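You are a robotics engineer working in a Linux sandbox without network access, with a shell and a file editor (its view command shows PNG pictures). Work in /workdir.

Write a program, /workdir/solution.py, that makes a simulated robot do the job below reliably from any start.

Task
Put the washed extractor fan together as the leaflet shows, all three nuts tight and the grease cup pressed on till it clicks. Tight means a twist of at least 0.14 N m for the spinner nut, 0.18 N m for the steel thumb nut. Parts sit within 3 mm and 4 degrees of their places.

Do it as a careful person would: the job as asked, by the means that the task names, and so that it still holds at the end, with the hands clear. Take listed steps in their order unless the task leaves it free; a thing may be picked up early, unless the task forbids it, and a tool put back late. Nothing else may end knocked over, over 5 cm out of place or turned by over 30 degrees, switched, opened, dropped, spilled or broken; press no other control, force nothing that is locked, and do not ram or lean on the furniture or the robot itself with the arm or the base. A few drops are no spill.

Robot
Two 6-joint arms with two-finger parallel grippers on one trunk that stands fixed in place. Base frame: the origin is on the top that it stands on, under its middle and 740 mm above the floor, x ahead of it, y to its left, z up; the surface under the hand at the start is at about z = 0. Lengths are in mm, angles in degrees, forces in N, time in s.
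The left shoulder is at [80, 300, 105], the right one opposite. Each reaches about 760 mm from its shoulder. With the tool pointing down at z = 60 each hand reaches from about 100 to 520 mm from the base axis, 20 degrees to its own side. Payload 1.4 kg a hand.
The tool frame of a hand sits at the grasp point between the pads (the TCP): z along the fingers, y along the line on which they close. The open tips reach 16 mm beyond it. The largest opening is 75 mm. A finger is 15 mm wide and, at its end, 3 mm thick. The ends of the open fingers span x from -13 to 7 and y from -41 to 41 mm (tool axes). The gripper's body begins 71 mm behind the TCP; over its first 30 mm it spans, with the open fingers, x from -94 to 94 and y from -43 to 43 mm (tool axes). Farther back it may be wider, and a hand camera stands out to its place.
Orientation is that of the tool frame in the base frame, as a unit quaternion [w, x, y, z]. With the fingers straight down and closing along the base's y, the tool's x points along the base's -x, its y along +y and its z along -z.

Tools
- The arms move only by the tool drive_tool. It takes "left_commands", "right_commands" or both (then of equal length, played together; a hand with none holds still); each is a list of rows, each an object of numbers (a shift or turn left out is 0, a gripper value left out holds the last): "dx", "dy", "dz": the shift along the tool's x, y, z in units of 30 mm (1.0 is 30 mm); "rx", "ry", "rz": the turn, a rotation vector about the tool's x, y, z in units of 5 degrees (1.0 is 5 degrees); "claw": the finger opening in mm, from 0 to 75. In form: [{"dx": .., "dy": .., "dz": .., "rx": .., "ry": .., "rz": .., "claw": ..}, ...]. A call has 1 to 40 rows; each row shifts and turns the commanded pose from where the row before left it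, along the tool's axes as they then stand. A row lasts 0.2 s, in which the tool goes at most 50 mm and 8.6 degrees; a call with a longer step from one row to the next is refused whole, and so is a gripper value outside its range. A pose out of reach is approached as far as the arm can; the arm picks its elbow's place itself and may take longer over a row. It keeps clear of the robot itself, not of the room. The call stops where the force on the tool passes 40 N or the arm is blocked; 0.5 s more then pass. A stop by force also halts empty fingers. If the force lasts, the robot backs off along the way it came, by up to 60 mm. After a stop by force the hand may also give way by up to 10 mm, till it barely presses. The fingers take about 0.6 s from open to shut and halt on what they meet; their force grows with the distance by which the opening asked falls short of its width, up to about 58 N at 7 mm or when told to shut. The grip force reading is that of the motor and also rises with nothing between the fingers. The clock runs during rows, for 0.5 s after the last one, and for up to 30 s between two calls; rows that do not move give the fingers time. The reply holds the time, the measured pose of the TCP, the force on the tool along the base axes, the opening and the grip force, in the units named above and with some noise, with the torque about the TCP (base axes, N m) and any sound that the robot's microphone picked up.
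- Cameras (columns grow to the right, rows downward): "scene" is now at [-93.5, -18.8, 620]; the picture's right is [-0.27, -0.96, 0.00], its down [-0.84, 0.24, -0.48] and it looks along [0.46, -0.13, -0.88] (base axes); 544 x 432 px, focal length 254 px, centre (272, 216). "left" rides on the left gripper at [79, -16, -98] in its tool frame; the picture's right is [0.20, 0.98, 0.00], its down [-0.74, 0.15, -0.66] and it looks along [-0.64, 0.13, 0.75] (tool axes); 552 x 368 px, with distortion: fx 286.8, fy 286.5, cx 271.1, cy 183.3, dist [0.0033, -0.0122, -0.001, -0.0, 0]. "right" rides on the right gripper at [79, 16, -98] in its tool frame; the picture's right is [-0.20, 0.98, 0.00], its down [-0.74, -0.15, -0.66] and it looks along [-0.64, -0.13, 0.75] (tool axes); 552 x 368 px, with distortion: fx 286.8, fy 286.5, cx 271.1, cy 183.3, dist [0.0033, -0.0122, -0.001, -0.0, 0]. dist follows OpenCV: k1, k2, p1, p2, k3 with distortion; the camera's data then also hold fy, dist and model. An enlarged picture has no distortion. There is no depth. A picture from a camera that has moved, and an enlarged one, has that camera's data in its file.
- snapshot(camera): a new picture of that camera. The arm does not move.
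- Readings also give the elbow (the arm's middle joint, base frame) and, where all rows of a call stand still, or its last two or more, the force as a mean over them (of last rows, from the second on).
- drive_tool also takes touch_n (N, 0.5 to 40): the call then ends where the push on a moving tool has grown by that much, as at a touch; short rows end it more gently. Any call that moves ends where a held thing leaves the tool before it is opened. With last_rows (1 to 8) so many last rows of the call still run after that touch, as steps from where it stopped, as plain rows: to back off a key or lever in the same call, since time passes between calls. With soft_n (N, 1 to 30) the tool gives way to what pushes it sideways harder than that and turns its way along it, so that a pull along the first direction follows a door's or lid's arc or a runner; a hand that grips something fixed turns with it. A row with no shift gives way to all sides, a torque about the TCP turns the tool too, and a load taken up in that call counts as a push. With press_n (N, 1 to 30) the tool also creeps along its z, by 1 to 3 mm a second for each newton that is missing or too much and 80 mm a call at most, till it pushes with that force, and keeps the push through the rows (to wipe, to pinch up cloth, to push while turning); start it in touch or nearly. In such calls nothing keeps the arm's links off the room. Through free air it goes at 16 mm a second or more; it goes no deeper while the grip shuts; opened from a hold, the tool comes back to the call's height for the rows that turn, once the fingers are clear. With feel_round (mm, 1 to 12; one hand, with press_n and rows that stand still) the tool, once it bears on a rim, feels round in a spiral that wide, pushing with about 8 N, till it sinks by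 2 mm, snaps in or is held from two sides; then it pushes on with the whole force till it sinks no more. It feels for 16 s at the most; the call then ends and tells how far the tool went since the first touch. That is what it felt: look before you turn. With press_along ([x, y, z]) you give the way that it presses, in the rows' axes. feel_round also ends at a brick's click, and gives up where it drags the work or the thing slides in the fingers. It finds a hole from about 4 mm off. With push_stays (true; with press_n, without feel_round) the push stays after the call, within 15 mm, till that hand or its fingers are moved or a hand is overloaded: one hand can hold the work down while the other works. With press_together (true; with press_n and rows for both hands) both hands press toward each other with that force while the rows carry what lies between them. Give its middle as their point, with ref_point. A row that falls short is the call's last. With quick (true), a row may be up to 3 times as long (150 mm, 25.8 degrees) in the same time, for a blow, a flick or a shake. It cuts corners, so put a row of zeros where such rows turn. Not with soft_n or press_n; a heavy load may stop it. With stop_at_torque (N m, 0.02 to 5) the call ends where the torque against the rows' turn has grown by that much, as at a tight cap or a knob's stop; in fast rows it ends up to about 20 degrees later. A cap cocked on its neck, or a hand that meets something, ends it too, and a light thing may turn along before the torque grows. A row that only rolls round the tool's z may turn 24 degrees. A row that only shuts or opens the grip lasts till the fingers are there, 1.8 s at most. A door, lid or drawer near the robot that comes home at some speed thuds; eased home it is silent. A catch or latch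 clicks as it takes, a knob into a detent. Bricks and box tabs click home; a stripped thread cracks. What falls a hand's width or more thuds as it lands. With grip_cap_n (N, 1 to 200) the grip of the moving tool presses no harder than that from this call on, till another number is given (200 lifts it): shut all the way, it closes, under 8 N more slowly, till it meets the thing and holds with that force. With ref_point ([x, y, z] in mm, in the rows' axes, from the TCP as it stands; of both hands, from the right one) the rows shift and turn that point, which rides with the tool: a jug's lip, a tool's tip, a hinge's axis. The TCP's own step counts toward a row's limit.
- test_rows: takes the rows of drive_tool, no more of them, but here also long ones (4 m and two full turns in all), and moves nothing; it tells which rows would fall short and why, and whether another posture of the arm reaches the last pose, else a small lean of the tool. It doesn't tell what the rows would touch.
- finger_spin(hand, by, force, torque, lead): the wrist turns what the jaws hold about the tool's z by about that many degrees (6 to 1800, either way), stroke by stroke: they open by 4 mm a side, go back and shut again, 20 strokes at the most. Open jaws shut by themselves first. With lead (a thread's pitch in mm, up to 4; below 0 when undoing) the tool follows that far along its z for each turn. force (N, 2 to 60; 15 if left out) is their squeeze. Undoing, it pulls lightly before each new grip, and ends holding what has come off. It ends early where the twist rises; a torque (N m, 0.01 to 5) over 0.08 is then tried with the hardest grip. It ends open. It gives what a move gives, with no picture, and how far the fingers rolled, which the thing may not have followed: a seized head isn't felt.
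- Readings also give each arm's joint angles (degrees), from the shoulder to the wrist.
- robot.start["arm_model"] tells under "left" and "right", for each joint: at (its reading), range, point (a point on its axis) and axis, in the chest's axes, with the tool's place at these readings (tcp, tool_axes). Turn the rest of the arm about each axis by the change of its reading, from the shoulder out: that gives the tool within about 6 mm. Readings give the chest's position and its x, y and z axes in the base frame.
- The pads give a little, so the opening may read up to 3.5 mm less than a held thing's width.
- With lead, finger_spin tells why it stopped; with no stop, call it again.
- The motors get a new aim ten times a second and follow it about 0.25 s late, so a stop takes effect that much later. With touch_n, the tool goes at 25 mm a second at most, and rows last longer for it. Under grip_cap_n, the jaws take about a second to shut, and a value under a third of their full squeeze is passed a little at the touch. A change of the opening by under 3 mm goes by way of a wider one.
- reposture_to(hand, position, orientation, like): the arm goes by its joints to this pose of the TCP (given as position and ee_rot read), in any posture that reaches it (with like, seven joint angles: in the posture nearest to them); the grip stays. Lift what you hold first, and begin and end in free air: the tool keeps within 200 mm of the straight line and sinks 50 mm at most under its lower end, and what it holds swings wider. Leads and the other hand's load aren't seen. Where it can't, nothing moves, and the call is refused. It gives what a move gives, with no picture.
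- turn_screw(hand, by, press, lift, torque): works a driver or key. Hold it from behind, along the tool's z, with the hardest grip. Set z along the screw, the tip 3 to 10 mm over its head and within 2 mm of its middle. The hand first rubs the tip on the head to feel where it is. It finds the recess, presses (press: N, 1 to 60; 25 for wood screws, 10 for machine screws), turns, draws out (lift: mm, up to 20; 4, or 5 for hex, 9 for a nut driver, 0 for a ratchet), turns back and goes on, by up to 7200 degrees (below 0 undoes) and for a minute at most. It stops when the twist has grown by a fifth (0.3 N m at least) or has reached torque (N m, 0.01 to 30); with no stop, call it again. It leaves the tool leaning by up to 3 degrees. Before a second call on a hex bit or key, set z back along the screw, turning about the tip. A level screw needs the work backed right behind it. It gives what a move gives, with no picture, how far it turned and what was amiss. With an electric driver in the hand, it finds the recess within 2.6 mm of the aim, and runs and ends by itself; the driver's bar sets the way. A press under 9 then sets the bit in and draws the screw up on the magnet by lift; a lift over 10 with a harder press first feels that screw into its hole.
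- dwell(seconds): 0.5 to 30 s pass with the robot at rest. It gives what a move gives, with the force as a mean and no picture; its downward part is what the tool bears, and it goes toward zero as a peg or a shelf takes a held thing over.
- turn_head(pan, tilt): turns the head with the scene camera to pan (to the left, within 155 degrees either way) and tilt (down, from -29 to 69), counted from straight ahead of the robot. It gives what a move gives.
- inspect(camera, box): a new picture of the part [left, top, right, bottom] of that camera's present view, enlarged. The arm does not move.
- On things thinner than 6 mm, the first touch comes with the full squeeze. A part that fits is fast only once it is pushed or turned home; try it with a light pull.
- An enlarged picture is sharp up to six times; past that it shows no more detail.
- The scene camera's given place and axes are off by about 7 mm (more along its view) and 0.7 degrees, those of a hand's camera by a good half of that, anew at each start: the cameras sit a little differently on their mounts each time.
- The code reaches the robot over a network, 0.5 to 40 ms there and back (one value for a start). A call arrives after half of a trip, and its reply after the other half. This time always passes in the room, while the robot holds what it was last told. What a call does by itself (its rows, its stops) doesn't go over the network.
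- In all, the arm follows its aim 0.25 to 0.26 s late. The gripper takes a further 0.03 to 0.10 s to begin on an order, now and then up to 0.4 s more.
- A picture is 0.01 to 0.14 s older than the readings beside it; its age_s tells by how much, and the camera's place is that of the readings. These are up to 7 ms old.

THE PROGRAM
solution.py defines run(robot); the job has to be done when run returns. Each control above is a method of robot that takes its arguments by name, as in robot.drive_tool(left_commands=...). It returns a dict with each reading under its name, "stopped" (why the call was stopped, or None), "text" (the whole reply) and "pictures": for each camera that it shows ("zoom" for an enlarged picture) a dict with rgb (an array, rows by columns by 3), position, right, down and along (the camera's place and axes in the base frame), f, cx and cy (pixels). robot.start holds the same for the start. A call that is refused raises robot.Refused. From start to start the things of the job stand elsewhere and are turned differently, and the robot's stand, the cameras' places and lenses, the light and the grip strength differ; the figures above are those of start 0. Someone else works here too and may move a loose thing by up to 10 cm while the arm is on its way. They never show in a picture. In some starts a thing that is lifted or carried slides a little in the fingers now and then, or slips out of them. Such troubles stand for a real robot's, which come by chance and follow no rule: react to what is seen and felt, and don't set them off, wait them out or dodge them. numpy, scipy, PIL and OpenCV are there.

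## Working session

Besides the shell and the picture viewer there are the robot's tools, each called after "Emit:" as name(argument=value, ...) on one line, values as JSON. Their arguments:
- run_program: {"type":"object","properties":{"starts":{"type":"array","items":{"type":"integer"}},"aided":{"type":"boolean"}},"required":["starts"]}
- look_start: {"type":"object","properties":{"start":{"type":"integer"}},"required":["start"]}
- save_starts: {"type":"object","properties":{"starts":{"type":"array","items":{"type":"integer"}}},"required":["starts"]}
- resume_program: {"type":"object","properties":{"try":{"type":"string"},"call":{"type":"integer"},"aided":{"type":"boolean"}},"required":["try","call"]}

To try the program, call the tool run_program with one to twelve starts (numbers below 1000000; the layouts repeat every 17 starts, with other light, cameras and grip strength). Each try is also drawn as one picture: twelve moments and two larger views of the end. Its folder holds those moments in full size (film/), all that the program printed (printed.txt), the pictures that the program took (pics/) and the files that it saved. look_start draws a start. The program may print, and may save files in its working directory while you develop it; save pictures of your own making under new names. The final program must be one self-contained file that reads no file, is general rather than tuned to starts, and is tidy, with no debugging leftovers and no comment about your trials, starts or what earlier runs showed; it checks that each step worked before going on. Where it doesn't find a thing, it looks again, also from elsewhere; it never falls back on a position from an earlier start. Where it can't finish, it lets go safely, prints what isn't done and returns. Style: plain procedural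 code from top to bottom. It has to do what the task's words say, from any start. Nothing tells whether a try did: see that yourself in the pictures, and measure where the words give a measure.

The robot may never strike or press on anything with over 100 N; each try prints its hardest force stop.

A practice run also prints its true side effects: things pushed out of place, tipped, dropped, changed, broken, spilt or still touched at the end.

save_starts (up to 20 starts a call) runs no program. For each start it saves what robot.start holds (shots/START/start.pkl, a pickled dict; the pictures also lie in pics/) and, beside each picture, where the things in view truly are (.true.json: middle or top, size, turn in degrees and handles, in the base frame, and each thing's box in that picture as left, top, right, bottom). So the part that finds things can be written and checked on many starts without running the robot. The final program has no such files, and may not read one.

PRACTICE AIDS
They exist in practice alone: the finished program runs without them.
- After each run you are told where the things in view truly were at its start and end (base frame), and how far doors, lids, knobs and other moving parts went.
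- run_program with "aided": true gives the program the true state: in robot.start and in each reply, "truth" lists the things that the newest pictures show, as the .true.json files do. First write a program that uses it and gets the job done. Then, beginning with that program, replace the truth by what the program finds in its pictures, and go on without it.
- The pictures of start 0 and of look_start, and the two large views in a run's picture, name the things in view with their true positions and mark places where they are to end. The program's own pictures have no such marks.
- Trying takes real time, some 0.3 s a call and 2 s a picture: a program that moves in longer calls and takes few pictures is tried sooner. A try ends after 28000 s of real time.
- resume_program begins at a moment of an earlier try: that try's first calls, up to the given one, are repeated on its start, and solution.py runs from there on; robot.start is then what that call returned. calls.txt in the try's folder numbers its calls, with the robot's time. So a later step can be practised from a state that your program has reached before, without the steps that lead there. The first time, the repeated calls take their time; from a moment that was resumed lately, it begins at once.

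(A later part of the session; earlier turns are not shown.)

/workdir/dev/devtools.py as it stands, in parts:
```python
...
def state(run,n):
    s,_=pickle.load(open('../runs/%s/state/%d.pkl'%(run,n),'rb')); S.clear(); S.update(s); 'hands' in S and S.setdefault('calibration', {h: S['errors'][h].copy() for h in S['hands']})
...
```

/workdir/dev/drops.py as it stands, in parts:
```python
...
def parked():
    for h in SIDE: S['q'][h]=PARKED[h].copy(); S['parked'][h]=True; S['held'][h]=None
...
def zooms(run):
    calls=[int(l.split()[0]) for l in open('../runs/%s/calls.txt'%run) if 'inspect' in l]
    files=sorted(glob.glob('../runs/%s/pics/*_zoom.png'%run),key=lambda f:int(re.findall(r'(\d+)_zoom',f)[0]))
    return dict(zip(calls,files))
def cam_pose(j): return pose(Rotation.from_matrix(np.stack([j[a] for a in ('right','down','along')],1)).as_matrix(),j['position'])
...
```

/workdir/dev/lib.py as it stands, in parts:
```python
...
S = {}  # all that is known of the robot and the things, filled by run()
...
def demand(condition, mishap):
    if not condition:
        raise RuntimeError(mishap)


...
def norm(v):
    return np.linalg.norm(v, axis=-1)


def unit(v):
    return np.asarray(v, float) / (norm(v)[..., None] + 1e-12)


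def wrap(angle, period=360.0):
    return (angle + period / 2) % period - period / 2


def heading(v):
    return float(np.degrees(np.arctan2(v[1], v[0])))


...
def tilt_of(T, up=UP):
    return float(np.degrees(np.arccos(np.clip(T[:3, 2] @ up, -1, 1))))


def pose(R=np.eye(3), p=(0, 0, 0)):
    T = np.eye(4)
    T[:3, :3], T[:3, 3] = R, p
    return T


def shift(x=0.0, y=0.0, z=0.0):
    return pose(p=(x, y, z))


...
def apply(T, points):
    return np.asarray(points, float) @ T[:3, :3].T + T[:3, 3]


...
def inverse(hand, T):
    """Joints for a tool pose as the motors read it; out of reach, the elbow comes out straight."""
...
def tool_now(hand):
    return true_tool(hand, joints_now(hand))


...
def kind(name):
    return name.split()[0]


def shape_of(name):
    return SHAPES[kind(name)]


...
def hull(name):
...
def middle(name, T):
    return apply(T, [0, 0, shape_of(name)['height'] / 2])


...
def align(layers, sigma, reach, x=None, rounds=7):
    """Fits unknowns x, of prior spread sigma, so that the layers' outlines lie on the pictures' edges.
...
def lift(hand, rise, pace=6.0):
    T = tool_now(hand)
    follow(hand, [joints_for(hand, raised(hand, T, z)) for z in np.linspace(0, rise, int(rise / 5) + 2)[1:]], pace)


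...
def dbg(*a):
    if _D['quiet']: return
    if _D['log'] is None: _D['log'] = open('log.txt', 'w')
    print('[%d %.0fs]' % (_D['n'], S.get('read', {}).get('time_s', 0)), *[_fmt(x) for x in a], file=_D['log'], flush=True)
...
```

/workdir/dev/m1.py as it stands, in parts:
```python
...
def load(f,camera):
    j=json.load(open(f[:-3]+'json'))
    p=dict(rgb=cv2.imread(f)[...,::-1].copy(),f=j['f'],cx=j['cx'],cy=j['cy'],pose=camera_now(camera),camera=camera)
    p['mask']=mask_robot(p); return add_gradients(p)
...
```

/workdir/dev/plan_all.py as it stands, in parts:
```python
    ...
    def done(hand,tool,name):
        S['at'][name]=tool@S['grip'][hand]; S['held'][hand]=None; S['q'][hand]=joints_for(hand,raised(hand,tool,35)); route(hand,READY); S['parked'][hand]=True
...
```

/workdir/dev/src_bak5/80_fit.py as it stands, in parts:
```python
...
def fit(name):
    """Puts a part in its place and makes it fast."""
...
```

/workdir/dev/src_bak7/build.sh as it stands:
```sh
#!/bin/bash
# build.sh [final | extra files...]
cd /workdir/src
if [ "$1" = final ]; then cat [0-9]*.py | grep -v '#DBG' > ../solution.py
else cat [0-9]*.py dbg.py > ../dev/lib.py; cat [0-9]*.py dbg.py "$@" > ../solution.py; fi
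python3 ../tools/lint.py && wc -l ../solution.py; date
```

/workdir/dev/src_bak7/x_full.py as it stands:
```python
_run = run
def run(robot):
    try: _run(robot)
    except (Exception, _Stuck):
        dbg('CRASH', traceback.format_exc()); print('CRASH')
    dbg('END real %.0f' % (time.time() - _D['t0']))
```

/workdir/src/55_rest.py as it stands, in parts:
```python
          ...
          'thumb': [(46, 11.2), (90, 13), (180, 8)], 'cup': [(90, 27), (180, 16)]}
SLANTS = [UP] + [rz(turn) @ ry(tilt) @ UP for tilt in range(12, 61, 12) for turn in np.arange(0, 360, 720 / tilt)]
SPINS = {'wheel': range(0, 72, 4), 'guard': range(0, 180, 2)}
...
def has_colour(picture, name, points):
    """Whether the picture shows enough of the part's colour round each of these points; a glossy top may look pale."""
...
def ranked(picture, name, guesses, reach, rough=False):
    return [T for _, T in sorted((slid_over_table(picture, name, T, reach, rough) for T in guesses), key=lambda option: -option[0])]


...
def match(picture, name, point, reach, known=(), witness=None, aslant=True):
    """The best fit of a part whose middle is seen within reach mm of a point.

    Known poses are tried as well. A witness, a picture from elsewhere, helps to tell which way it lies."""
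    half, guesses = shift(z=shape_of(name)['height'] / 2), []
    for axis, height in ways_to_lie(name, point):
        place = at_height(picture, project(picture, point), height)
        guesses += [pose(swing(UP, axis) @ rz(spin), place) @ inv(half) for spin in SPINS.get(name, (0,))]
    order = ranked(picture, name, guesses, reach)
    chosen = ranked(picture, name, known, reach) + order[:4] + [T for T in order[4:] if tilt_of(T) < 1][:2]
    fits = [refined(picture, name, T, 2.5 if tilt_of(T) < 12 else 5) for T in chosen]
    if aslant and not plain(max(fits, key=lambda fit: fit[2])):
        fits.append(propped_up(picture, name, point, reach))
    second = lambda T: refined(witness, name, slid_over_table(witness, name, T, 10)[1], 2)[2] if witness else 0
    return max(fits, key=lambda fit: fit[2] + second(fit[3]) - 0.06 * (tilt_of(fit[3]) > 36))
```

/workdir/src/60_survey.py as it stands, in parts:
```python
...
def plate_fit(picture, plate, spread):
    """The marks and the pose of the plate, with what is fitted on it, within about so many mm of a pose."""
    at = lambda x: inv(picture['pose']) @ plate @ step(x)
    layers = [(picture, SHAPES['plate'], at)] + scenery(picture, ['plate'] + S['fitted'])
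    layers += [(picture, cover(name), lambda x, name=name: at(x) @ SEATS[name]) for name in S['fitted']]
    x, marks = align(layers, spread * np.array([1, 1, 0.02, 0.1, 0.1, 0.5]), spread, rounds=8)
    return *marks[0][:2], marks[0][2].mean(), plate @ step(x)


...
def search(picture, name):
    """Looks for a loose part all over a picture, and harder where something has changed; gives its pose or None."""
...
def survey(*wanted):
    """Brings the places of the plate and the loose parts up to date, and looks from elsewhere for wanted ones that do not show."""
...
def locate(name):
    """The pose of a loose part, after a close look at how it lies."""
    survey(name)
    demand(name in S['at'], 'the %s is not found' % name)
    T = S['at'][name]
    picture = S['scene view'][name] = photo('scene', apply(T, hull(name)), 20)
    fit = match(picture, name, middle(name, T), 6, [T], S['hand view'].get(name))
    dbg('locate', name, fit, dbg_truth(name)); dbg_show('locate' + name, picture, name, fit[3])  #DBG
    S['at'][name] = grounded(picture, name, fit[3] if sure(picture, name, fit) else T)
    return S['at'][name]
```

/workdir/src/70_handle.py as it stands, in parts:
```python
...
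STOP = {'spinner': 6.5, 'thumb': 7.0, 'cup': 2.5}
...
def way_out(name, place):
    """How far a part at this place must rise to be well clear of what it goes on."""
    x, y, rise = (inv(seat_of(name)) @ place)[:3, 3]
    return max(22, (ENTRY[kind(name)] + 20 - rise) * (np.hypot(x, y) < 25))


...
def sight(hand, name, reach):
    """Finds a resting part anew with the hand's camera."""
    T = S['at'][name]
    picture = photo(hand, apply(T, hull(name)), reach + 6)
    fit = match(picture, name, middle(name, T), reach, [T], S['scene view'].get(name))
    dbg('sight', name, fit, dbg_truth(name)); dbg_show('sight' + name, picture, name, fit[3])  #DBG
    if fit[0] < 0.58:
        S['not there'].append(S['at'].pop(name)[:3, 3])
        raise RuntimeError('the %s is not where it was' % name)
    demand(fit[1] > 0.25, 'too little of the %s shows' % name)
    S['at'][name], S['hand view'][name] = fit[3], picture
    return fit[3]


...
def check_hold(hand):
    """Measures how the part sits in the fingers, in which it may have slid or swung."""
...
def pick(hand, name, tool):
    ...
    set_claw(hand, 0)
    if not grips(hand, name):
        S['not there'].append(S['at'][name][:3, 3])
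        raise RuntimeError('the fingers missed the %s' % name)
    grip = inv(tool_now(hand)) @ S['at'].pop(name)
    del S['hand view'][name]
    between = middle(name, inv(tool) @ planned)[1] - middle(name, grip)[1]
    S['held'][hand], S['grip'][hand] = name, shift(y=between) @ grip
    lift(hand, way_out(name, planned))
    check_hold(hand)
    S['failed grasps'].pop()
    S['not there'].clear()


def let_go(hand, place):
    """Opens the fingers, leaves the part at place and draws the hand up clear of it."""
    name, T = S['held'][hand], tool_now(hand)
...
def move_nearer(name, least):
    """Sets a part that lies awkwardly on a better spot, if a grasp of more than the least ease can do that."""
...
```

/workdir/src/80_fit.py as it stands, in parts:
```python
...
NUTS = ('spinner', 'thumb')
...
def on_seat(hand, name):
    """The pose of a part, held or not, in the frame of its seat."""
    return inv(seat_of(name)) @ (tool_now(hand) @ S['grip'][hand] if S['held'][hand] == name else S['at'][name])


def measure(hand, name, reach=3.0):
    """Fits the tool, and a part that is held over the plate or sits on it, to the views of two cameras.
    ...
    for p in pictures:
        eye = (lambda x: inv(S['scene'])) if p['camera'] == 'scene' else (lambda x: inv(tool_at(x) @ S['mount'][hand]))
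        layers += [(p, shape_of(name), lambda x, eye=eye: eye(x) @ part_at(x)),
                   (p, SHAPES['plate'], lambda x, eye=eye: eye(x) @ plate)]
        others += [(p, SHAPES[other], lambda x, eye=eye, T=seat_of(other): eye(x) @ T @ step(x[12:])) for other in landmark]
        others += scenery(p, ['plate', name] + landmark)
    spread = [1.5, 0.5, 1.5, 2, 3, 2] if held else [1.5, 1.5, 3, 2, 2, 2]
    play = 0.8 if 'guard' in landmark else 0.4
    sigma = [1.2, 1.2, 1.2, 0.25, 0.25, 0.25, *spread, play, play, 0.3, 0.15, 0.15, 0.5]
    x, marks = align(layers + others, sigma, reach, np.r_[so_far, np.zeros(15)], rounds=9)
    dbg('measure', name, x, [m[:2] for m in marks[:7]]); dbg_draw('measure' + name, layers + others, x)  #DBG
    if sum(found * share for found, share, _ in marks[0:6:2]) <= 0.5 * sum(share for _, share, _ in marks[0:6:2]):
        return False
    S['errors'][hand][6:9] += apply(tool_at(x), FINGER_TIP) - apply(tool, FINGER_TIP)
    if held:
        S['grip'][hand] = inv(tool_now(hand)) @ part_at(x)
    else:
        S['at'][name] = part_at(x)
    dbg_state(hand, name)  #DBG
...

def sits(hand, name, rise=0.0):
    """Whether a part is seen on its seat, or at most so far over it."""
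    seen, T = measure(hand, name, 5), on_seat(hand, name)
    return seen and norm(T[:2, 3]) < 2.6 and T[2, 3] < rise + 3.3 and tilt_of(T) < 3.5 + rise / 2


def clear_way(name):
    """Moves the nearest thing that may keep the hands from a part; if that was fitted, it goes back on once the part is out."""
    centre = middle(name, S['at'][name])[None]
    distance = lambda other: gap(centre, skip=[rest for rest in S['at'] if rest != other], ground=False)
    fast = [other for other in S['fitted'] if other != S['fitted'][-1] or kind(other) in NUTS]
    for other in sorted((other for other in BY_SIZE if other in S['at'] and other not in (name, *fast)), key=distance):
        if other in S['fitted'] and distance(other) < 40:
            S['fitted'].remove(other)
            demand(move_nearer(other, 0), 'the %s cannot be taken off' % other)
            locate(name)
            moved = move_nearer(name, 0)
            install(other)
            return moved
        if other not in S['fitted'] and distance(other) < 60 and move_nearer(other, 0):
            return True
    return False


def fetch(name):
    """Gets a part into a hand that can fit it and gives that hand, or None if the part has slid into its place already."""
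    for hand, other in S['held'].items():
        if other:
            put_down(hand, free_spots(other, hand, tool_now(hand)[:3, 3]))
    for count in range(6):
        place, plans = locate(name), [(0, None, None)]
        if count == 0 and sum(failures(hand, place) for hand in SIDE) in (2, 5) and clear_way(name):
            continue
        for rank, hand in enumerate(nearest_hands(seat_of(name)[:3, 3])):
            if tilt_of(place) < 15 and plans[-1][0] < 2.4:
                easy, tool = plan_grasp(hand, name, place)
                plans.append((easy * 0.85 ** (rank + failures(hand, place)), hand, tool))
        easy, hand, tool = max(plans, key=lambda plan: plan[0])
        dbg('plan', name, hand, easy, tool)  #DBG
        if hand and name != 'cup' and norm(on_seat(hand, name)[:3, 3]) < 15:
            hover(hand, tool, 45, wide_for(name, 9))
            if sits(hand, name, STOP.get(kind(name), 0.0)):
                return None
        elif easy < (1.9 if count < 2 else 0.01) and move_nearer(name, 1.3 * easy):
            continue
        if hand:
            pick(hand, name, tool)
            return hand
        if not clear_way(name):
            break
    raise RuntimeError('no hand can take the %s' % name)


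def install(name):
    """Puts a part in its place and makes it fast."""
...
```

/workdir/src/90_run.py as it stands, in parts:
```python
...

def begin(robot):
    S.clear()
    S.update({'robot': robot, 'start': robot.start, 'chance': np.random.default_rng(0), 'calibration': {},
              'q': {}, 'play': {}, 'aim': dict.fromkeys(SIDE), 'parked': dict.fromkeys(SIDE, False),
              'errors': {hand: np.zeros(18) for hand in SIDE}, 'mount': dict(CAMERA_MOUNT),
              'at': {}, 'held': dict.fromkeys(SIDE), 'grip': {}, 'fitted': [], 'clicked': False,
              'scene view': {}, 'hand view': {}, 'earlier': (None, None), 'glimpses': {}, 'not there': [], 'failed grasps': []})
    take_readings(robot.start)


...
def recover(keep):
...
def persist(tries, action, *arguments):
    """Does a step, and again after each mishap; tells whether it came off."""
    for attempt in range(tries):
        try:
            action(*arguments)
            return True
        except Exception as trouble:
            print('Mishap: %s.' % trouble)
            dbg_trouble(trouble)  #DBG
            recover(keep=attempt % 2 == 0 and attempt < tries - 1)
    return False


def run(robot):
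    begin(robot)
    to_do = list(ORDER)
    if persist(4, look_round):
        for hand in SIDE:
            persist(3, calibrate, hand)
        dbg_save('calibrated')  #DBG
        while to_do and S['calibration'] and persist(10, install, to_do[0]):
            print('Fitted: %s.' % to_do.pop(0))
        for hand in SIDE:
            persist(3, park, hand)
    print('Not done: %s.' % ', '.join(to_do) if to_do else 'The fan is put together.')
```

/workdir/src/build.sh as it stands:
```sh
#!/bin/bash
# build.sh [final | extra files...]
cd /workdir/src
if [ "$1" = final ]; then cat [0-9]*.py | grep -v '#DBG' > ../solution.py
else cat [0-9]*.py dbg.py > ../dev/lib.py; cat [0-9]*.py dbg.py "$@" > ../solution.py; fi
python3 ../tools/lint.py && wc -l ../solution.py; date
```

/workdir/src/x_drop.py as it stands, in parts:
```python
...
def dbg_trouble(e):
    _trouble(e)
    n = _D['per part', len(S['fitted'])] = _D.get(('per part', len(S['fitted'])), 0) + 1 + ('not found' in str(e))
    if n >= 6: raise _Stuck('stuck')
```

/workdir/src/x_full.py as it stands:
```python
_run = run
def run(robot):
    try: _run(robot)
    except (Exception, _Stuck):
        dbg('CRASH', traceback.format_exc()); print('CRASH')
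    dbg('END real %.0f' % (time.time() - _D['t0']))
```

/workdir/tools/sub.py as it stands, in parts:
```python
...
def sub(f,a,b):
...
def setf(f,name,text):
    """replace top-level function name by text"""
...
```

View /tmp/a.png

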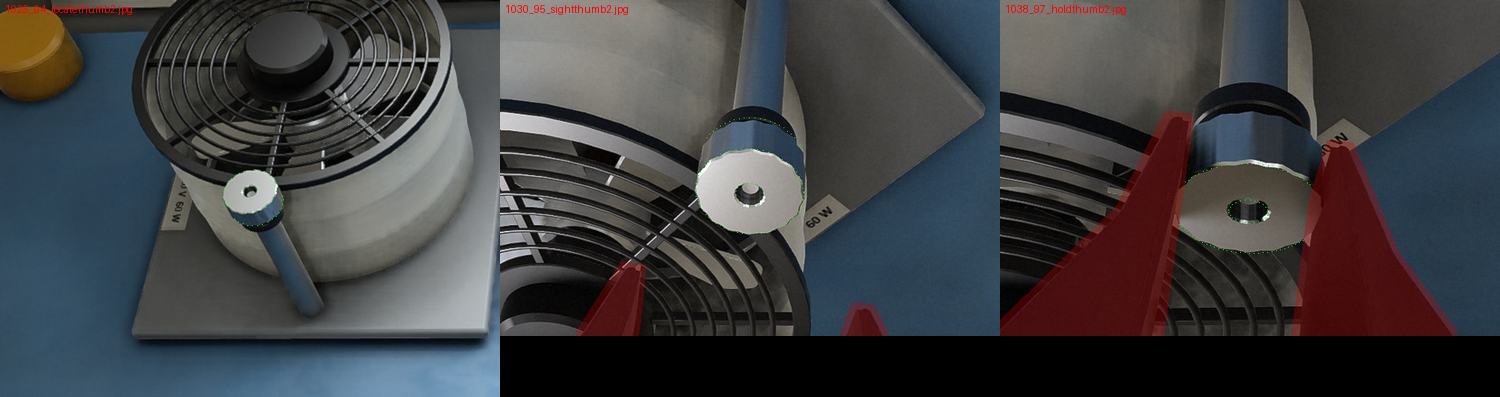

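```bash
cd /workdir; f=runs/040_start141/log.txt; grep -E "\] plate |\] level" $f | cut -c1-260; grep -E "measure (guard|thumb)" $f | cut -c1-150 | head -12; echo; for s in 150:"thumb 1" 151:spinner 148:guard; do f=runs/040_start${s%:*}/log.txt; n=$(grep -n "INJECT ${s#*:}" $f | head -1 | cut -d: -f1); echo == $s; sed -n $n,\$p $f | grep -E "found .* P|locate|TROUBLE|plan |move |sight|hold|gone|heard|  new " | cut -c1-210 | head -17; done
```

```text
[20 15s] level [-0.96  2.07 15.16 -0.19 -0.38  0.11  0.14 -4.89 -0.   -0.   -0.   -0.09 -0.82  6.29  0.56 -0.03 -0.3  -1.06] ((0.84 0.91 [386.51 419.7  401.   349.1  315.91 334.62]) (0.83 1.00 [792.41 871.6  849.81 748.83 669.63 691.42]) (0.85 1.00 [579.83 707
[588 735s] plate (0.79 0.37 128.23) (0.80 0.37 209.82) P[-0.07  0.32  0.01] z[-0.008, 0.016, 1.0] h-0.4 (((302.00 271.00 68.00) 92.00 0))
[913 1157s] plate (0.85 0.30 213.05) (0.94 0.30 319.81) P[0.52 0.71 0.  ] z[0.0, -0.0, 1.0] h0.5 (((302.00 271.00 68.00) 92.00 0))
[1073 1326s] plate (0.86 0.26 150.25) (0.97 0.26 220.15) P[-0.55  0.16  0.02] z[0.001, 0.001, 1.0] h-0.1 (((302.00 271.00 68.00) 92.00 0))
[661 837s] measure guard [ 0.28  1.35 -0.91  0.06  0.09  0.08 -0.03  0.02  0.03  0.02  0.04  0.    0.    0.    0.    0.    0.    0.  ] ((0.74 0.70) (0
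[667 840s] measure guard [ 0.36  1.07 -0.7   0.1   0.02  0.05 -0.    0.01  0.01 -0.05 -0.08 -0.07  0.    0.    0.    0.    0.    0.  ] ((0.74 0.70) (0
[680 849s] measure guard [ 0.37  0.89 -0.87  0.12  0.06 -0.03  0.03 -0.02 -0.03 -0.06 -0.22 -0.03  0.    0.    0.    0.    0.    0.  ] ((0.72 0.70) (0
[691 858s] measure guard [ 0.41  0.67 -0.83  0.18  0.11  0.04  0.01 -0.03 -0.02 -0.1  -0.07  0.03  0.    0.    0.    0.    0.    0.  ] ((0.72 0.70) (0
[705 869s] measure guard [-0.01  1.14 -0.08  0.14 -0.12  0.01  0.3   0.02 -2.13  1.54  0.93 -0.09  0.    0.    0.    0.    0.    0.  ] ((0.74 0.71) (0
[784 948s] measure thumb 1 [-0.31 -0.   -0.02  0.37 -0.21 -0.06 -0.04  0.04  0.17 -0.09 -0.16  0.02 -0.23 -1.35 -0.22  0.33  0.28 -0.34] ((0.88 0.63) 
[790 950s] measure thumb 1 [-0.07 -0.52  0.43  0.38 -0.16  0.07  0.26 -0.02 -0.31 -0.24  0.21  0.14 -0.21 -1.37 -0.08  0.39  0.24 -0.28] ((0.88 0.63) 
[805 962s] measure thumb 1 [-0.49 -0.08  0.52  0.39 -0.22 -0.09 -0.56  0.24 -0.42 -0.52 -1.13 -0.   -0.15 -1.16 -0.1   0.34  0.17 -0.3 ] ((0.89 1.00) 
[812 968s] measure thumb 1 [-0.66  0.12  0.07 -0.03 -0.52  0.22 -0.78 -0.28  0.78  1.39  0.21 -0.   -0.29 -1.11  0.12  0.4   0.24 -0.25] ((0.96 1.00) 
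[900 1150s] measure thumb 1 [ 0.01  0.14  0.36  0.39 -0.18  0.2   1.21 -1.19 -1.02 -1.24 -1.03  0.    0.1  -1.04 -0.28  0.35  0.18 -0.15] ((0.83 1.00)
[994 1265s] measure thumb 2 [-0.63 -0.53 -0.08 -0.37  0.12  0.08 -0.34  0.06  0.54 -0.28 -1.58 -0.   -0.18 -2.28 -0.25  0.66  0.35 -0.54] ((0.95 0.60)
[1000 1268s] measure thumb 2 [-0.91 -0.8   0.38 -0.24 -0.22  0.05 -0.12  0.05  0.2   0.29 -0.16 -0.09 -0.16 -2.26 -0.04  0.54  0.33 -0.45] ((0.90 0.59

== 150:thumb 1
[763 926s]    ! drive_tool None (heard: thud)
[764 927s] TROUBLE RuntimeError('injected drop') install:1928 > put_on:1745 > offer:1736 > hover:890 > travel:880 > follow:684 > drive:670 > demand:27
[783 936s]   new thumb 1 [ 164. -272.   12.] (0.82 1.00 0.39 P[ 169.33 -270.8    12.53] z[-0.916, -0.4, 0.013] h-64.7)
[783 936s]   new thumb 1 [ 188. -288.   12.] (0.54 1.00 0.21 P[ 162.73 -273.76   18.27] z[0.392, -0.374, -0.841] h135.9)
[783 936s]   new thumb 1 [ 186. -450.   12.] (0.32 1.00 -0.02 P[ 156.73 -429.48   19.59] z[0.912, -0.004, 0.41] h-16.4)
[804 968s] found thumb 1 P[ 168.04 -273.55    7.66] z[-0.918, -0.396, -0.006] h-67.4 (((494.00 -426.00 16.00) 57.00 0) ((160.00 -266.00 12.00) -67.00 90))
[805 968s] locate thumb 1 (0.80 1.00 0.20 P[ 171.2  -272.98    7.86] z[-0.921, -0.389, 0.015] h-65.2) (((494.00 -426.00 16.00) 57.00 0) ((160.00 -266.00 12.00) -67.00 90))
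[805 968s] plan thumb 1 None 0 None
[805 968s] move cup right P[ 6.54 -0.   31.1 ] z[-0.423, -0.0, -0.906] h-137.2 P[140. -20.   0.] z[0.0, 0.0, 1.0] h30.0
[809 995s] sight cup (0.93 1.00 0.91 P[486.61  27.14  10.21] z[-0.008, -0.003, 1.0] h-0.0) (((481.00 38.00 24.00) 92.00 0))
[811 998s] sight cup (0.95 1.00 0.85 P[484.71  28.76  10.34] z[-0.007, -0.005, 1.0] h-0.0) (((481.00 38.00 24.00) 92.00 0))
[817 1005s] hold cup [ 0.08  0.17 -0.11 -0.16  0.01 -0.03] 0.99 (119.86 119.86 103.89 102.85) 52.50 (((479.00 37.00 41.00) 92.00 0))
[837 1023s] gone thumb 1 (0.77 1.00 0.22 P[ 169.33 -270.8    12.53] z[-0.917, -0.399, 0.012] h-65.0)
[837 1023s]   new thumb 1 [ 164. -272.   12.] (0.79 1.00 0.41 P[ 169.37 -270.85   12.38] z[-0.917, -0.4, 0.015] h-64.5)
[837 1023s]   new thumb 1 [ 750. -732.   12.] (0.68 0.59 0.19 P[ 760.12 -744.99   10.79] z[-0.53, 0.794, 0.297] h23.4)
[837 1023s]   new thumb 1 [190. -32.  12.] (0.56 0.33 0.12 P[168.39  -9.8   16.82] z[-0.736, -0.358, 0.574] h-13.2)
[837 1023s] found thumb 1 P[ 169.37 -270.85   12.38] z[-0.917, -0.4, 0.015] h-64.5 (((494.00 -426.00 16.00) 57.00 0) ((160.00 -266.00 12.00) -67.00 90))
== 151:spinner
[373 389s] TROUBLE RuntimeError('injected drop') install:1928 > put_on:1745 > offer:1736 > hover:890 > travel:880 > follow:684 > drive:670 > demand:27
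[392 400s]   new spinner [326.18  75.85  30.63] (0.33 0.19 0.11 P[339.04  79.55  32.33] z[0.358, 0.22, 0.908] h-2.4)
[392 400s]   new spinner [752. 770.  14.] (0.75 0.28 0.23 P[781.85 767.65  29.01] z[0.399, 0.468, -0.789] h-91.7)
[392 400s]   new spinner [361.17  71.96  30.63] (0.00 0.00 0.15 P[365.59  84.52  20.63] z[0.0, 0.0, 1.0] h0.0)
[469 639s] found spinner P[311.63 147.24 119.58] z[0.002, -0.02, -1.0] h179.9 (((376.00 66.00 33.00) 25.00 15))
[470 639s] locate spinner (0.59 0.29 0.03 P[332.93 156.04  73.92] z[0.201, -0.361, 0.911] h2.2) (((376.00 66.00 33.00) 25.00 15))
[470 639s] plan spinner None 0 None
[470 639s] move spinner left P[ 6.43 -0.    3.34] z[-0.643, -0.0, 0.766] h-122.7 P[350.39 300.    27.88] z[0.961, -0.0, -0.276] h-77.0
[474 652s] sight spinner (0.00 0.00 0.00 P[330.36 125.79  20.63] z[0.0, 0.0, 1.0] h0.0) (((376.00 66.00 33.00) 25.00 15))
[474 652s] TROUBLE RuntimeError('the spinner is not where it was') install:1925 > fetch:1910 > move_nearer:1664 > pick:1569 > sight:1532
[492 672s]   new spinner [ 710. -674.   14.] (0.45 0.39 0.12 P[ 734.63 -685.08   21.98] z[-0.515, 0.644, -0.565] h67.1)
[492 672s]   new spinner [ 704. -634.   14.] (0.55 0.65 0.13 P[ 728.43 -657.44   12.02] z[-0.772, 0.513, 0.375] h28.1)
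[492 672s]   new spinner [ 684. -654.   14.] (0.59 0.57 0.14 P[ 709.72 -681.94    7.57] z[-0.033, 0.295, 0.955] h1.3)
[679 1065s] TROUBLE RuntimeError('the spinner is not found') install:1925 > fetch:1897 > locate:1424 > demand:27
[697 1076s]   new spinner [716. 762.  14.] (0.61 0.56 0.24 P[739.55 767.43  25.97] z[0.093, 0.302, -0.949] h57.9)
[697 1076s]   new spinner [ 680. -652.   14.] (0.57 0.77 0.10 P[ 668.03 -672.34   13.86] z[0.58, 0.327, 0.746] h-10.2)
[697 1076s]   new spinner [ 708. -672.   14.] (0.55 0.65 0.13 P[ 720.89 -660.72   11.65] z[-0.161, 0.875, 0.457] h6.7)
== 148:guard
[645 824s] TROUBLE RuntimeError('injected drop') install:1928 > put_on:1745 > offer:1736 > hover:890 > travel:880 > follow:684 > drive:670 > demand:27
[664 833s]   new guard [285.89 190.85  29.82] (0.47 0.12 0.11 P[294.7  194.4   19.46] z[0.009, -0.028, 1.0] h83.3)
[664 833s]   new guard [460.  76.  14.] (0.77 1.00 0.17 P[404.27 137.8   15.51] z[0.639, -0.672, 0.374] h32.2)
[664 833s]   new guard [ 424. -176.   14.] (0.11 1.00 -0.73 P[ 422.88 -178.      8.71] z[0.023, -0.039, 0.999] h137.6)
[853 1767s] TROUBLE RuntimeError('the guard is not found') install:1925 > fetch:1897 > locate:1424 > demand:27
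[871 1786s]   new guard [285.89 190.85  29.82] (0.48 0.12 0.11 P[294.62 194.56  20.3 ] z[0.002, -0.044, 0.999] h83.7)
[871 1786s]   new guard [ 424. -176.   14.] (0.10 1.00 -0.73 P[ 422.59 -178.43    8.17] z[0.012, -0.041, 0.999] h137.7)
[871 1786s]   new guard [468.  84.  14.] (0.79 1.00 0.23 P[352.07 120.4   77.85] z[0.608, -0.659, 0.442] h41.8)
[893 1841s] found guard P[347.4  104.7   76.09] z[0.604, -0.674, 0.426] h42.1 (((340.00 122.00 89.00) -136.00 64))
[894 1841s] locate guard (0.68 1.00 -0.00 P[344.66 115.51  76.59] z[0.628, -0.654, 0.421] h44.4) (((340.00 122.00 89.00) -136.00 64))
[894 1841s] plan guard None 0 None
[894 1841s] move guard right P[ 3.58 -0.   24.76] z[-0.423, -0.0, -0.906] h-180.0 P[420.   0.   8.] z[0.0, 0.0, 1.0] h40.0
[900 1902s] sight guard (0.49 0.73 -0.02 P[348.66 124.23  73.45] z[0.638, -0.635, 0.434] h44.9) (((340.00 122.00 89.00) -136.00 64))
[900 1902s] TROUBLE RuntimeError('the guard is not where it was') install:1925 > fetch:1910 > move_nearer:1664 > pick:1569 > sight:1532
[918 1927s]   new guard [285.89 190.85  29.82] (0.49 0.12 0.10 P[294.62 194.3   19.47] z[0.011, -0.022, 1.0] h83.1)
[918 1927s]   new guard [ 424. -176.   14.] (0.11 1.00 -0.73 P[ 422.52 -177.94    8.48] z[0.014, -0.038, 0.999] h137.5)
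[918 1927s]   new guard [468.  84.  14.] (0.78 1.00 0.22 P[352.5  120.54  77.31] z[0.608, -0.66, 0.441] h42.3)
```

```bash
cd /workdir/runs/034_start7/dbg; python3 - <<'EOF'
import cv2,glob,numpy as np
ims=[cv2.imread(glob.glob('%04d_*measure*'%n)[0]) for n in (658,665,692)]
cv2.imwrite('/tmp/a.png',np.vstack([i[:400] for i in ims]))
EOF
grep -E "\] plate |\] level|\] arm " ../log.txt | cut -c1-250; sed -n 1,40p /workdir/dev/m6.py
```

```text
[20 15s] level [ 0.63  0.39 11.77 -0.46 -0.04  0.11 -2.8   6.31 -0.    0.    0.    0.32 -8.24 -2.82  0.33 -0.2  -0.04 -1.05] ((0.74 1.00 [262.68 258.72 241.54 228.31 232.28 249.46]) (0.93 1.00 [1083.97 1053.76  890.21  756.86  787.07  950.62]) (0.94 
[80 79s] arm left [ 1.44  0.64  0.48  0.43 -3.18 -2.12  8.22  2.49 -1.28  0.14 -0.94  0.    0.01  0.3  -2.33 -0.07 -0.09 -0.01] [0.68 0.78 2.1  1.19 3.32 0.45 0.56 0.78 1.16 0.62]
[141 132s] arm right [ 0.88 -0.17  0.17 -0.25 -1.31 -2.47  7.97 -2.09  0.16 -0.6  -0.06  0.   -0.3  -0.08 -3.55  0.02  0.03  0.05] [0.98 0.34 0.98 1.53 0.39 0.88 0.28 0.47 0.4  0.94]
from m2 import *
ims=[]; seen=set()
for s in pickle.load(open('meas.pkl','rb')):
    if s['name']=='thumb 1' and s['run'] not in seen and len(ims)<12:
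        seen.add(s['run']); name,hand=s['name'],s['hand']; st,(q,play)=s['steps'][0],s['qs'][0]
        S.clear(); S.update(copy.deepcopy(s['S'])); S['q'][hand]=q
        P=Pics(s['run']); p=load(P.file(s['n']),hand)
        u,v=pixels(p,apply(inv(S['mount'][hand]),middle(name,S['grip'][hand]))); w=p['f']*19/140
        M=np.array([[190/w,0,190-u*190/w],[0,190/w,165-v*190/w]]); ims.append(cv2.warpAffine(p['rgb'],M,(380,330),flags=cv2.INTER_CUBIC))
cv2.imwrite('/tmp/th.jpg',np.vstack([np.hstack(ims[i:i+4]) for i in (0,4,8)])[...,::-1])
```

View /tmp/a.png

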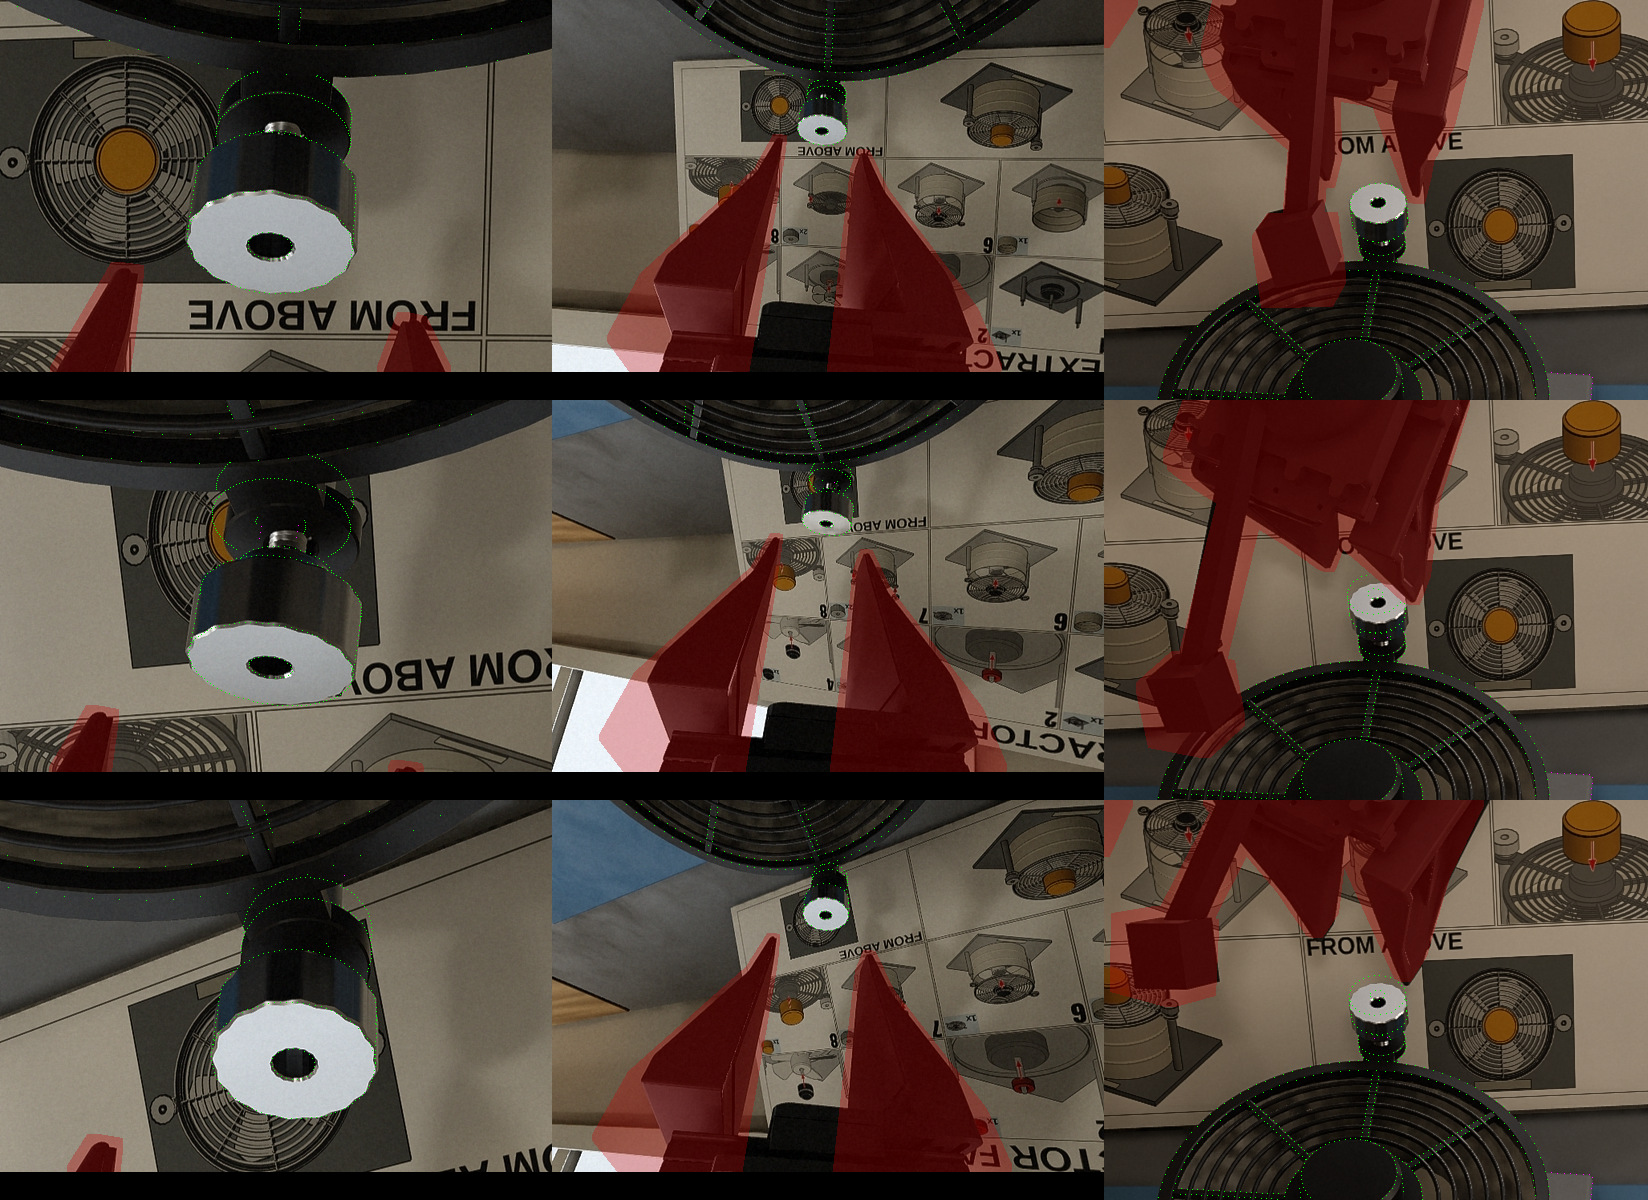

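```bash
cd /workdir/src; PYTHONPATH=../tools python3 - <<'EOF'
from sub import *
sub('80_fit.py','''    sigma = [1.2, 1.2, 1.2, 0.25, 0.25, 0.25, *spread, play, play, 0.3, 0.15, 0.15, 0.5]
    x, marks = align(layers + others, sigma, reach, np.r_[so_far, np.zeros(15)], rounds=9)
''','''    sigma = lambda spread: [1.2, 1.2, 1.2, 0.25, 0.25, 0.25, *spread, play, play, 0.3, 0.15, 0.15, 0.5]
    start = np.r_[so_far, np.zeros(15)]
    fits = [align(layers + others, sigma(spread), reach, start, rounds=9)]
    if not held:
        tool_first, _ = align(layers + others, sigma([0.1] * 6), reach, start)
        fits.append(align(layers + others, sigma(spread), 1.5, tool_first))
    x, marks = max(fits, key=lambda fit: sum(lengths.sum() for _, _, lengths in fit[1]))
    dbg('   choices', [(sum(m[2].mean() for m in f[1]), f[0][[0, 1, 2, 6, 7, 8]]) for f in fits])  #DBG
''')
setf('80_fit.py','sits','''def sits(hand, name, rise=0.0):
    """Whether a part is seen on its seat, or at most so far over it."""
    seen, T = measure(hand, name, 5), on_seat(hand, name)
    centred = norm(T[:2, 3]) < (2.6 if name == 'cowl' else 4) and (name != 'guard' or abs(wrap(heading(T[:3, 0]), 180)) < 3)
    return seen and centred and T[2, 3] < rise + 3.3 and tilt_of(T) < 3.5 + rise / 2
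''')
setf('80_fit.py','clear_way','''def bring_out(name):
    """Takes the last fitted part off to get at one that may lie under it, and fits it again; tells whether that one came out."""
    last = S['fitted'].pop()
    demand(move_nearer(last, 0), 'the %s cannot be taken off' % last)
    moved = locate(name) is not None and move_nearer(name, 0)
    install(last)
    return moved


def clear_way(name):
    """Moves the nearest thing that may keep the hands from a part; tells whether that was done."""
    distance = lambda other: norm(apply(S['at'][other], hull(other)) - middle(name, S['at'][name])).min()
    fast = [other for other in S['fitted'] if other != S['fitted'][-1] or kind(other) in NUTS]
    for other in sorted((other for other in BY_SIZE if other in S['at'] and other not in (name, *fast)), key=distance):
        if other in S['fitted'] and distance(other) < 45:
            return bring_out(name)
        if other not in S['fitted'] and distance(other) < 60 and move_nearer(other, 0):
            return True
    return False
''')
sub('80_fit.py','''        if count == 0 and sum(''','''        if place is None:
            demand(S['fitted'][-1:] == ['wheel'] and bring_out(name), 'the %s is not found' % name)
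            continue
        if count == 0 and sum(''')
sub('60_survey.py','''    """The pose of a loose part, after a close look at how it lies."""
    survey(name)
    demand(name in S['at'], 'the %s is not found' % name)
''','''    """The pose of a loose part, after a close look at how it lies, or None."""
    survey(name)
    if name not in S['at']:
        return None
''')
sub('60_survey.py',"np.array([1, 1, 0.02, 0.1, 0.1, 0.5])","np.array([1, 1, 0.02, 0.02, 0.02, 0.5])")
setf('55_rest.py','likely','''def twin_there(picture, name, T):
    """Whether what shows at this pose is the other part of the same kind."""
    eye = picture['pose'][:3, 3]
    return any(norm(np.cross(middle(other, place) - eye, unit(middle(name, T) - eye))) < shape_of(name)['radius']
               for other, place in S['at'].items() if other != name and kind(other) == kind(name))


def likely(picture, name, fit):
    found, share, proof, T = fit
    return (found > 0.6 and share > 0.4 and proof > 0.05 and not twin_there(picture, name, T)
            and has_colour(picture, name, middle(name, T)[None])[0])
''')
sub('55_rest.py','''    order = ranked(picture, name, guesses, reach)
''','''    known = [shift(z=rise) @ T for T in known for rise in ((0,) if tilt_of(T) < 15 else range(-18, 19, 6))]
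    order = ranked(picture, name, guesses, reach)
''')
sub('55_rest.py',"chosen = ranked(picture, name, known, reach) +","chosen = ranked(picture, name, known, reach)[:3] +")
sub('55_rest.py',"range(12, 61, 12)","range(12, 73, 12)")
sub('70_handle.py',"    if fit[0] < 0.58:\n","    if fit[0] < 0.58 or twin_there(picture, name, fit[3]):\n")
sub('70_handle.py','''    lift(hand, way_out(name, planned))
    check_hold(hand)
''','''    lift(hand, way_out(name, planned))
    dbg('   rose', name, (tool_now(hand) - goal)[2, 3], way_out(name, planned))  #DBG
    if (tool_now(hand) - goal)[2, 3] < 9:
        S['not there'].append(planned[:3, 3])
        S['held'][hand] = None
        raise RuntimeError('what seemed to be the %s does not come away' % name)
    check_hold(hand)
''')
sub('90_run.py','''            recover(keep=attempt % 2 == 0 and attempt < tries - 1)
    return False
''','''        last = attempt == tries - 1 or S['read']['time_s'] > PATIENCE
        recover(keep=attempt % 2 == 0 and not last)
        if last:
            return False
''')
sub('90_run.py','''def begin(robot):''','''PATIENCE = 7000  # s, after which a step that fails is not tried again


def begin(robot):''')
sub('90_run.py',"persist(10, install","persist(14, install")
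sub('x_drop.py',"    if n >= 6: raise","    if n >= 8 or S['read']['time_s'] > 2300: raise")
EOF
./build.sh x_drop.py x_full.py; sed -n '/^def persist/,/^def run/p' 90_run.py; cd ../dev; cat > m7.py <<'EOF'
from drops import *
import time
k,m=map(int,sys.argv[1].split('/')); C=[]
for d in sorted(glob.glob('../runs/034*')+glob.glob('../runs/040*')):
    L=open(d+'/log.txt').read().split('\n')
    for i,l in enumerate(L):
        if re.search('SAVE placed (thumb|spinner)',l):
            j=next(j for j in range(i,len(L)) if '] measure ' in L[j])
            C.append((d.split('/')[-1],int(l[1:].split()[0]),re.search('placed (.*) real',l).group(1),L[i+1].split()[3],int(L[j][1:].split()[0])))
for run,sv,name,hand,n in C[k::m]:
    state(run,sv); Z=zooms(run); st=S['start']; parked(); S['parked'][hand]=False
    j=json.load(open(Z[n-2][:-3]+'json')); T0=pose(Rotation.from_quat(np.roll(st[hand+'_ee_rot'],-1)).as_matrix(),st[hand+'_position'])
    S['q'][hand]=inverse(hand,cam_pose(j)@inv(inv(T0)@cam_pose(st['pictures'][hand]))); S['read'][hand+'_grip_width']=42
    it=iter(range(n-3,n+1))
    def act(_,**a):
        f=Z[next(it)]; return {'pictures':{'zoom':dict(json.load(open(f[:-3]+'json')),rgb=cv2.imread(f)[...,::-1].copy())}}
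    lib.act=act; rec=[]; lib.dbg=lambda *a: rec.append(a); t0=time.time()
    ok=sits(hand,name,STOP[kind(name)]); c=[r for r in rec if 'choices' in r[0]][0][1]
    print(run[4:],name,ok,on_seat(hand,name)[:3,3].round(1),'%.0f %.0f d=%.1f'%(c[0][0],c[1][0],abs(c[0][1]-c[1][1]).max()),'%.0fs'%(time.time()-t0),flush=True)
EOF
python3 m7.py 0/2 > /tmp/o1 2>&1 & python3 m7.py 1/2 > /tmp/o2 2>&1; wait; sort /tmp/o1 /tmp/o2
```

```text
2181 ../solution.py
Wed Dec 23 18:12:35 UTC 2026
def persist(tries, action, *arguments):
    """Does a step, and again after each mishap; tells whether it came off."""
    for attempt in range(tries):
        try:
            action(*arguments)
            return True
        except Exception as trouble:
            print('Mishap: %s.' % trouble)
            dbg_trouble(trouble)  #DBG
        last = attempt == tries - 1 or S['read']['time_s'] > PATIENCE
        recover(keep=attempt % 2 == 0 and not last)
        if last:
            return False


def run(robot):
start12 spinner True [-0.3  0.1  6.7] 580 581 d=0.0 2s
start141 spinner True [0.2 0.6 6.3] 753 754 d=0.0 3s
start141 thumb 1 True [ 1.  -0.8  5.8] 546 549 d=0.0 3s
start141 thumb 2 True [ 1.3 -2.4  6.9] 495 495 d=0.1 3s
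start141 thumb 2 True [ 1.4 -2.3  7. ] 507 505 d=0.0 3s
start141 thumb 2 True [ 1.4 -2.4  6.9] 496 502 d=0.0 3s
start141 thumb 2 True [ 1.4 -2.4  6.9] 500 508 d=0.0 3s
start142 spinner True [-0.1 -0.1  6.9] 993 994 d=0.0 3s
start142 thumb 1 True [0.2 0.4 5.6] 973 972 d=0.0 3s
start142 thumb 2 True [0.2 0.2 6. ] 993 994 d=0.0 3s
start143 spinner True [-0.2 -0.2  7. ] 619 619 d=0.0 2s
start143 thumb 1 True [ 0.7 -0.   5.8] 548 551 d=0.0 2s
start143 thumb 2 True [-0.5 -0.3  5.8] 1059 1059 d=0.0 3s
start144 spinner True [-0.2 -0.   6.4] 540 540 d=0.0 1s
start144 thumb 1 True [0.7 0.4 6.5] 766 768 d=0.0 2s
start144 thumb 2 True [-0.3 -0.   6.2] 457 456 d=0.0 3s
start145 spinner True [ 0.3 -0.2  6.1] 578 578 d=0.0 2s
start145 thumb 1 True [ 0.9 -0.2  5.9] 993 994 d=0.0 3s
start145 thumb 2 True [0.2 0.4 6.1] 484 484 d=0.0 3s
start146 spinner True [0.2 0.2 6.7] 660 660 d=0.0 1s
start146 thumb 1 True [0.4 0.2 6. ] 1216 1215 d=0.0 3s
start147 spinner True [-0.2 -0.2  6.7] 610 608 d=0.0 2s
start147 thumb 1 True [0.2 0.6 5.7] 1033 1034 d=0.0 3s
start147 thumb 2 True [-0.1 -0.1  6.5] 1038 1040 d=0.0 2s
start148 spinner True [-0.2 -0.   6.7] 720 720 d=0.0 2s
start149 spinner True [ 0.  -0.   6.9] 972 972 d=0.0 1s
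start149 thumb 1 True [ 0.1 -0.   6.3] 963 960 d=0.0 2s
start149 thumb 2 True [-0.3 -0.   6. ] 1119 1118 d=0.0 2s
start15 spinner True [-0.1 -0.3  7. ] 861 861 d=0.0 3s
start15 thumb 1 True [0.  0.  5.9] 989 989 d=0.0 2s
start15 thumb 2 True [-0.5  0.2  6.3] 1184 1185 d=0.0 3s
start150 spinner True [0.4 0.3 7.4] 606 607 d=0.0 1s
start152 spinner True [ 0.2 -0.1  6.6] 634 635 d=0.0 1s
start152 thumb 1 True [0.4 0.2 5.4] 613 616 d=0.1 2s
start152 thumb 2 True [-0.5 -0.6  6.3] 1113 1113 d=0.0 2s
start3 spinner True [ 0.2 -0.1  6.9] 562 563 d=0.0 2s
start3 thumb 1 True [ 0.4 -0.5  7.3] 631 633 d=0.0 3s
start3 thumb 2 True [-0.5  0.3  5.6] 522 524 d=0.0 3s
start7 spinner True [-0.8 -0.1  7.1] 640 641 d=0.0 2s
start7 thumb 1 True [ 0.6 -0.3  5.9] 341 493 d=3.2 2s
start7 thumb 1 True [0.4 0.4 5.8] 333 485 d=3.3 3s
start7 thumb 2 True [-0.9 -0.   6.1] 1134 1129 d=0.0 3s
```

```bash
cd /workdir; rm -rf dev/src_bak8; cp -r src dev/src_bak8; src/build.sh final; src/build.sh x_drop.py x_full.py
```

```text
2020 ../solution.py
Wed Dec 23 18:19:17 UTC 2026
2181 ../solution.py
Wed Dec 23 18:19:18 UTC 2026
```

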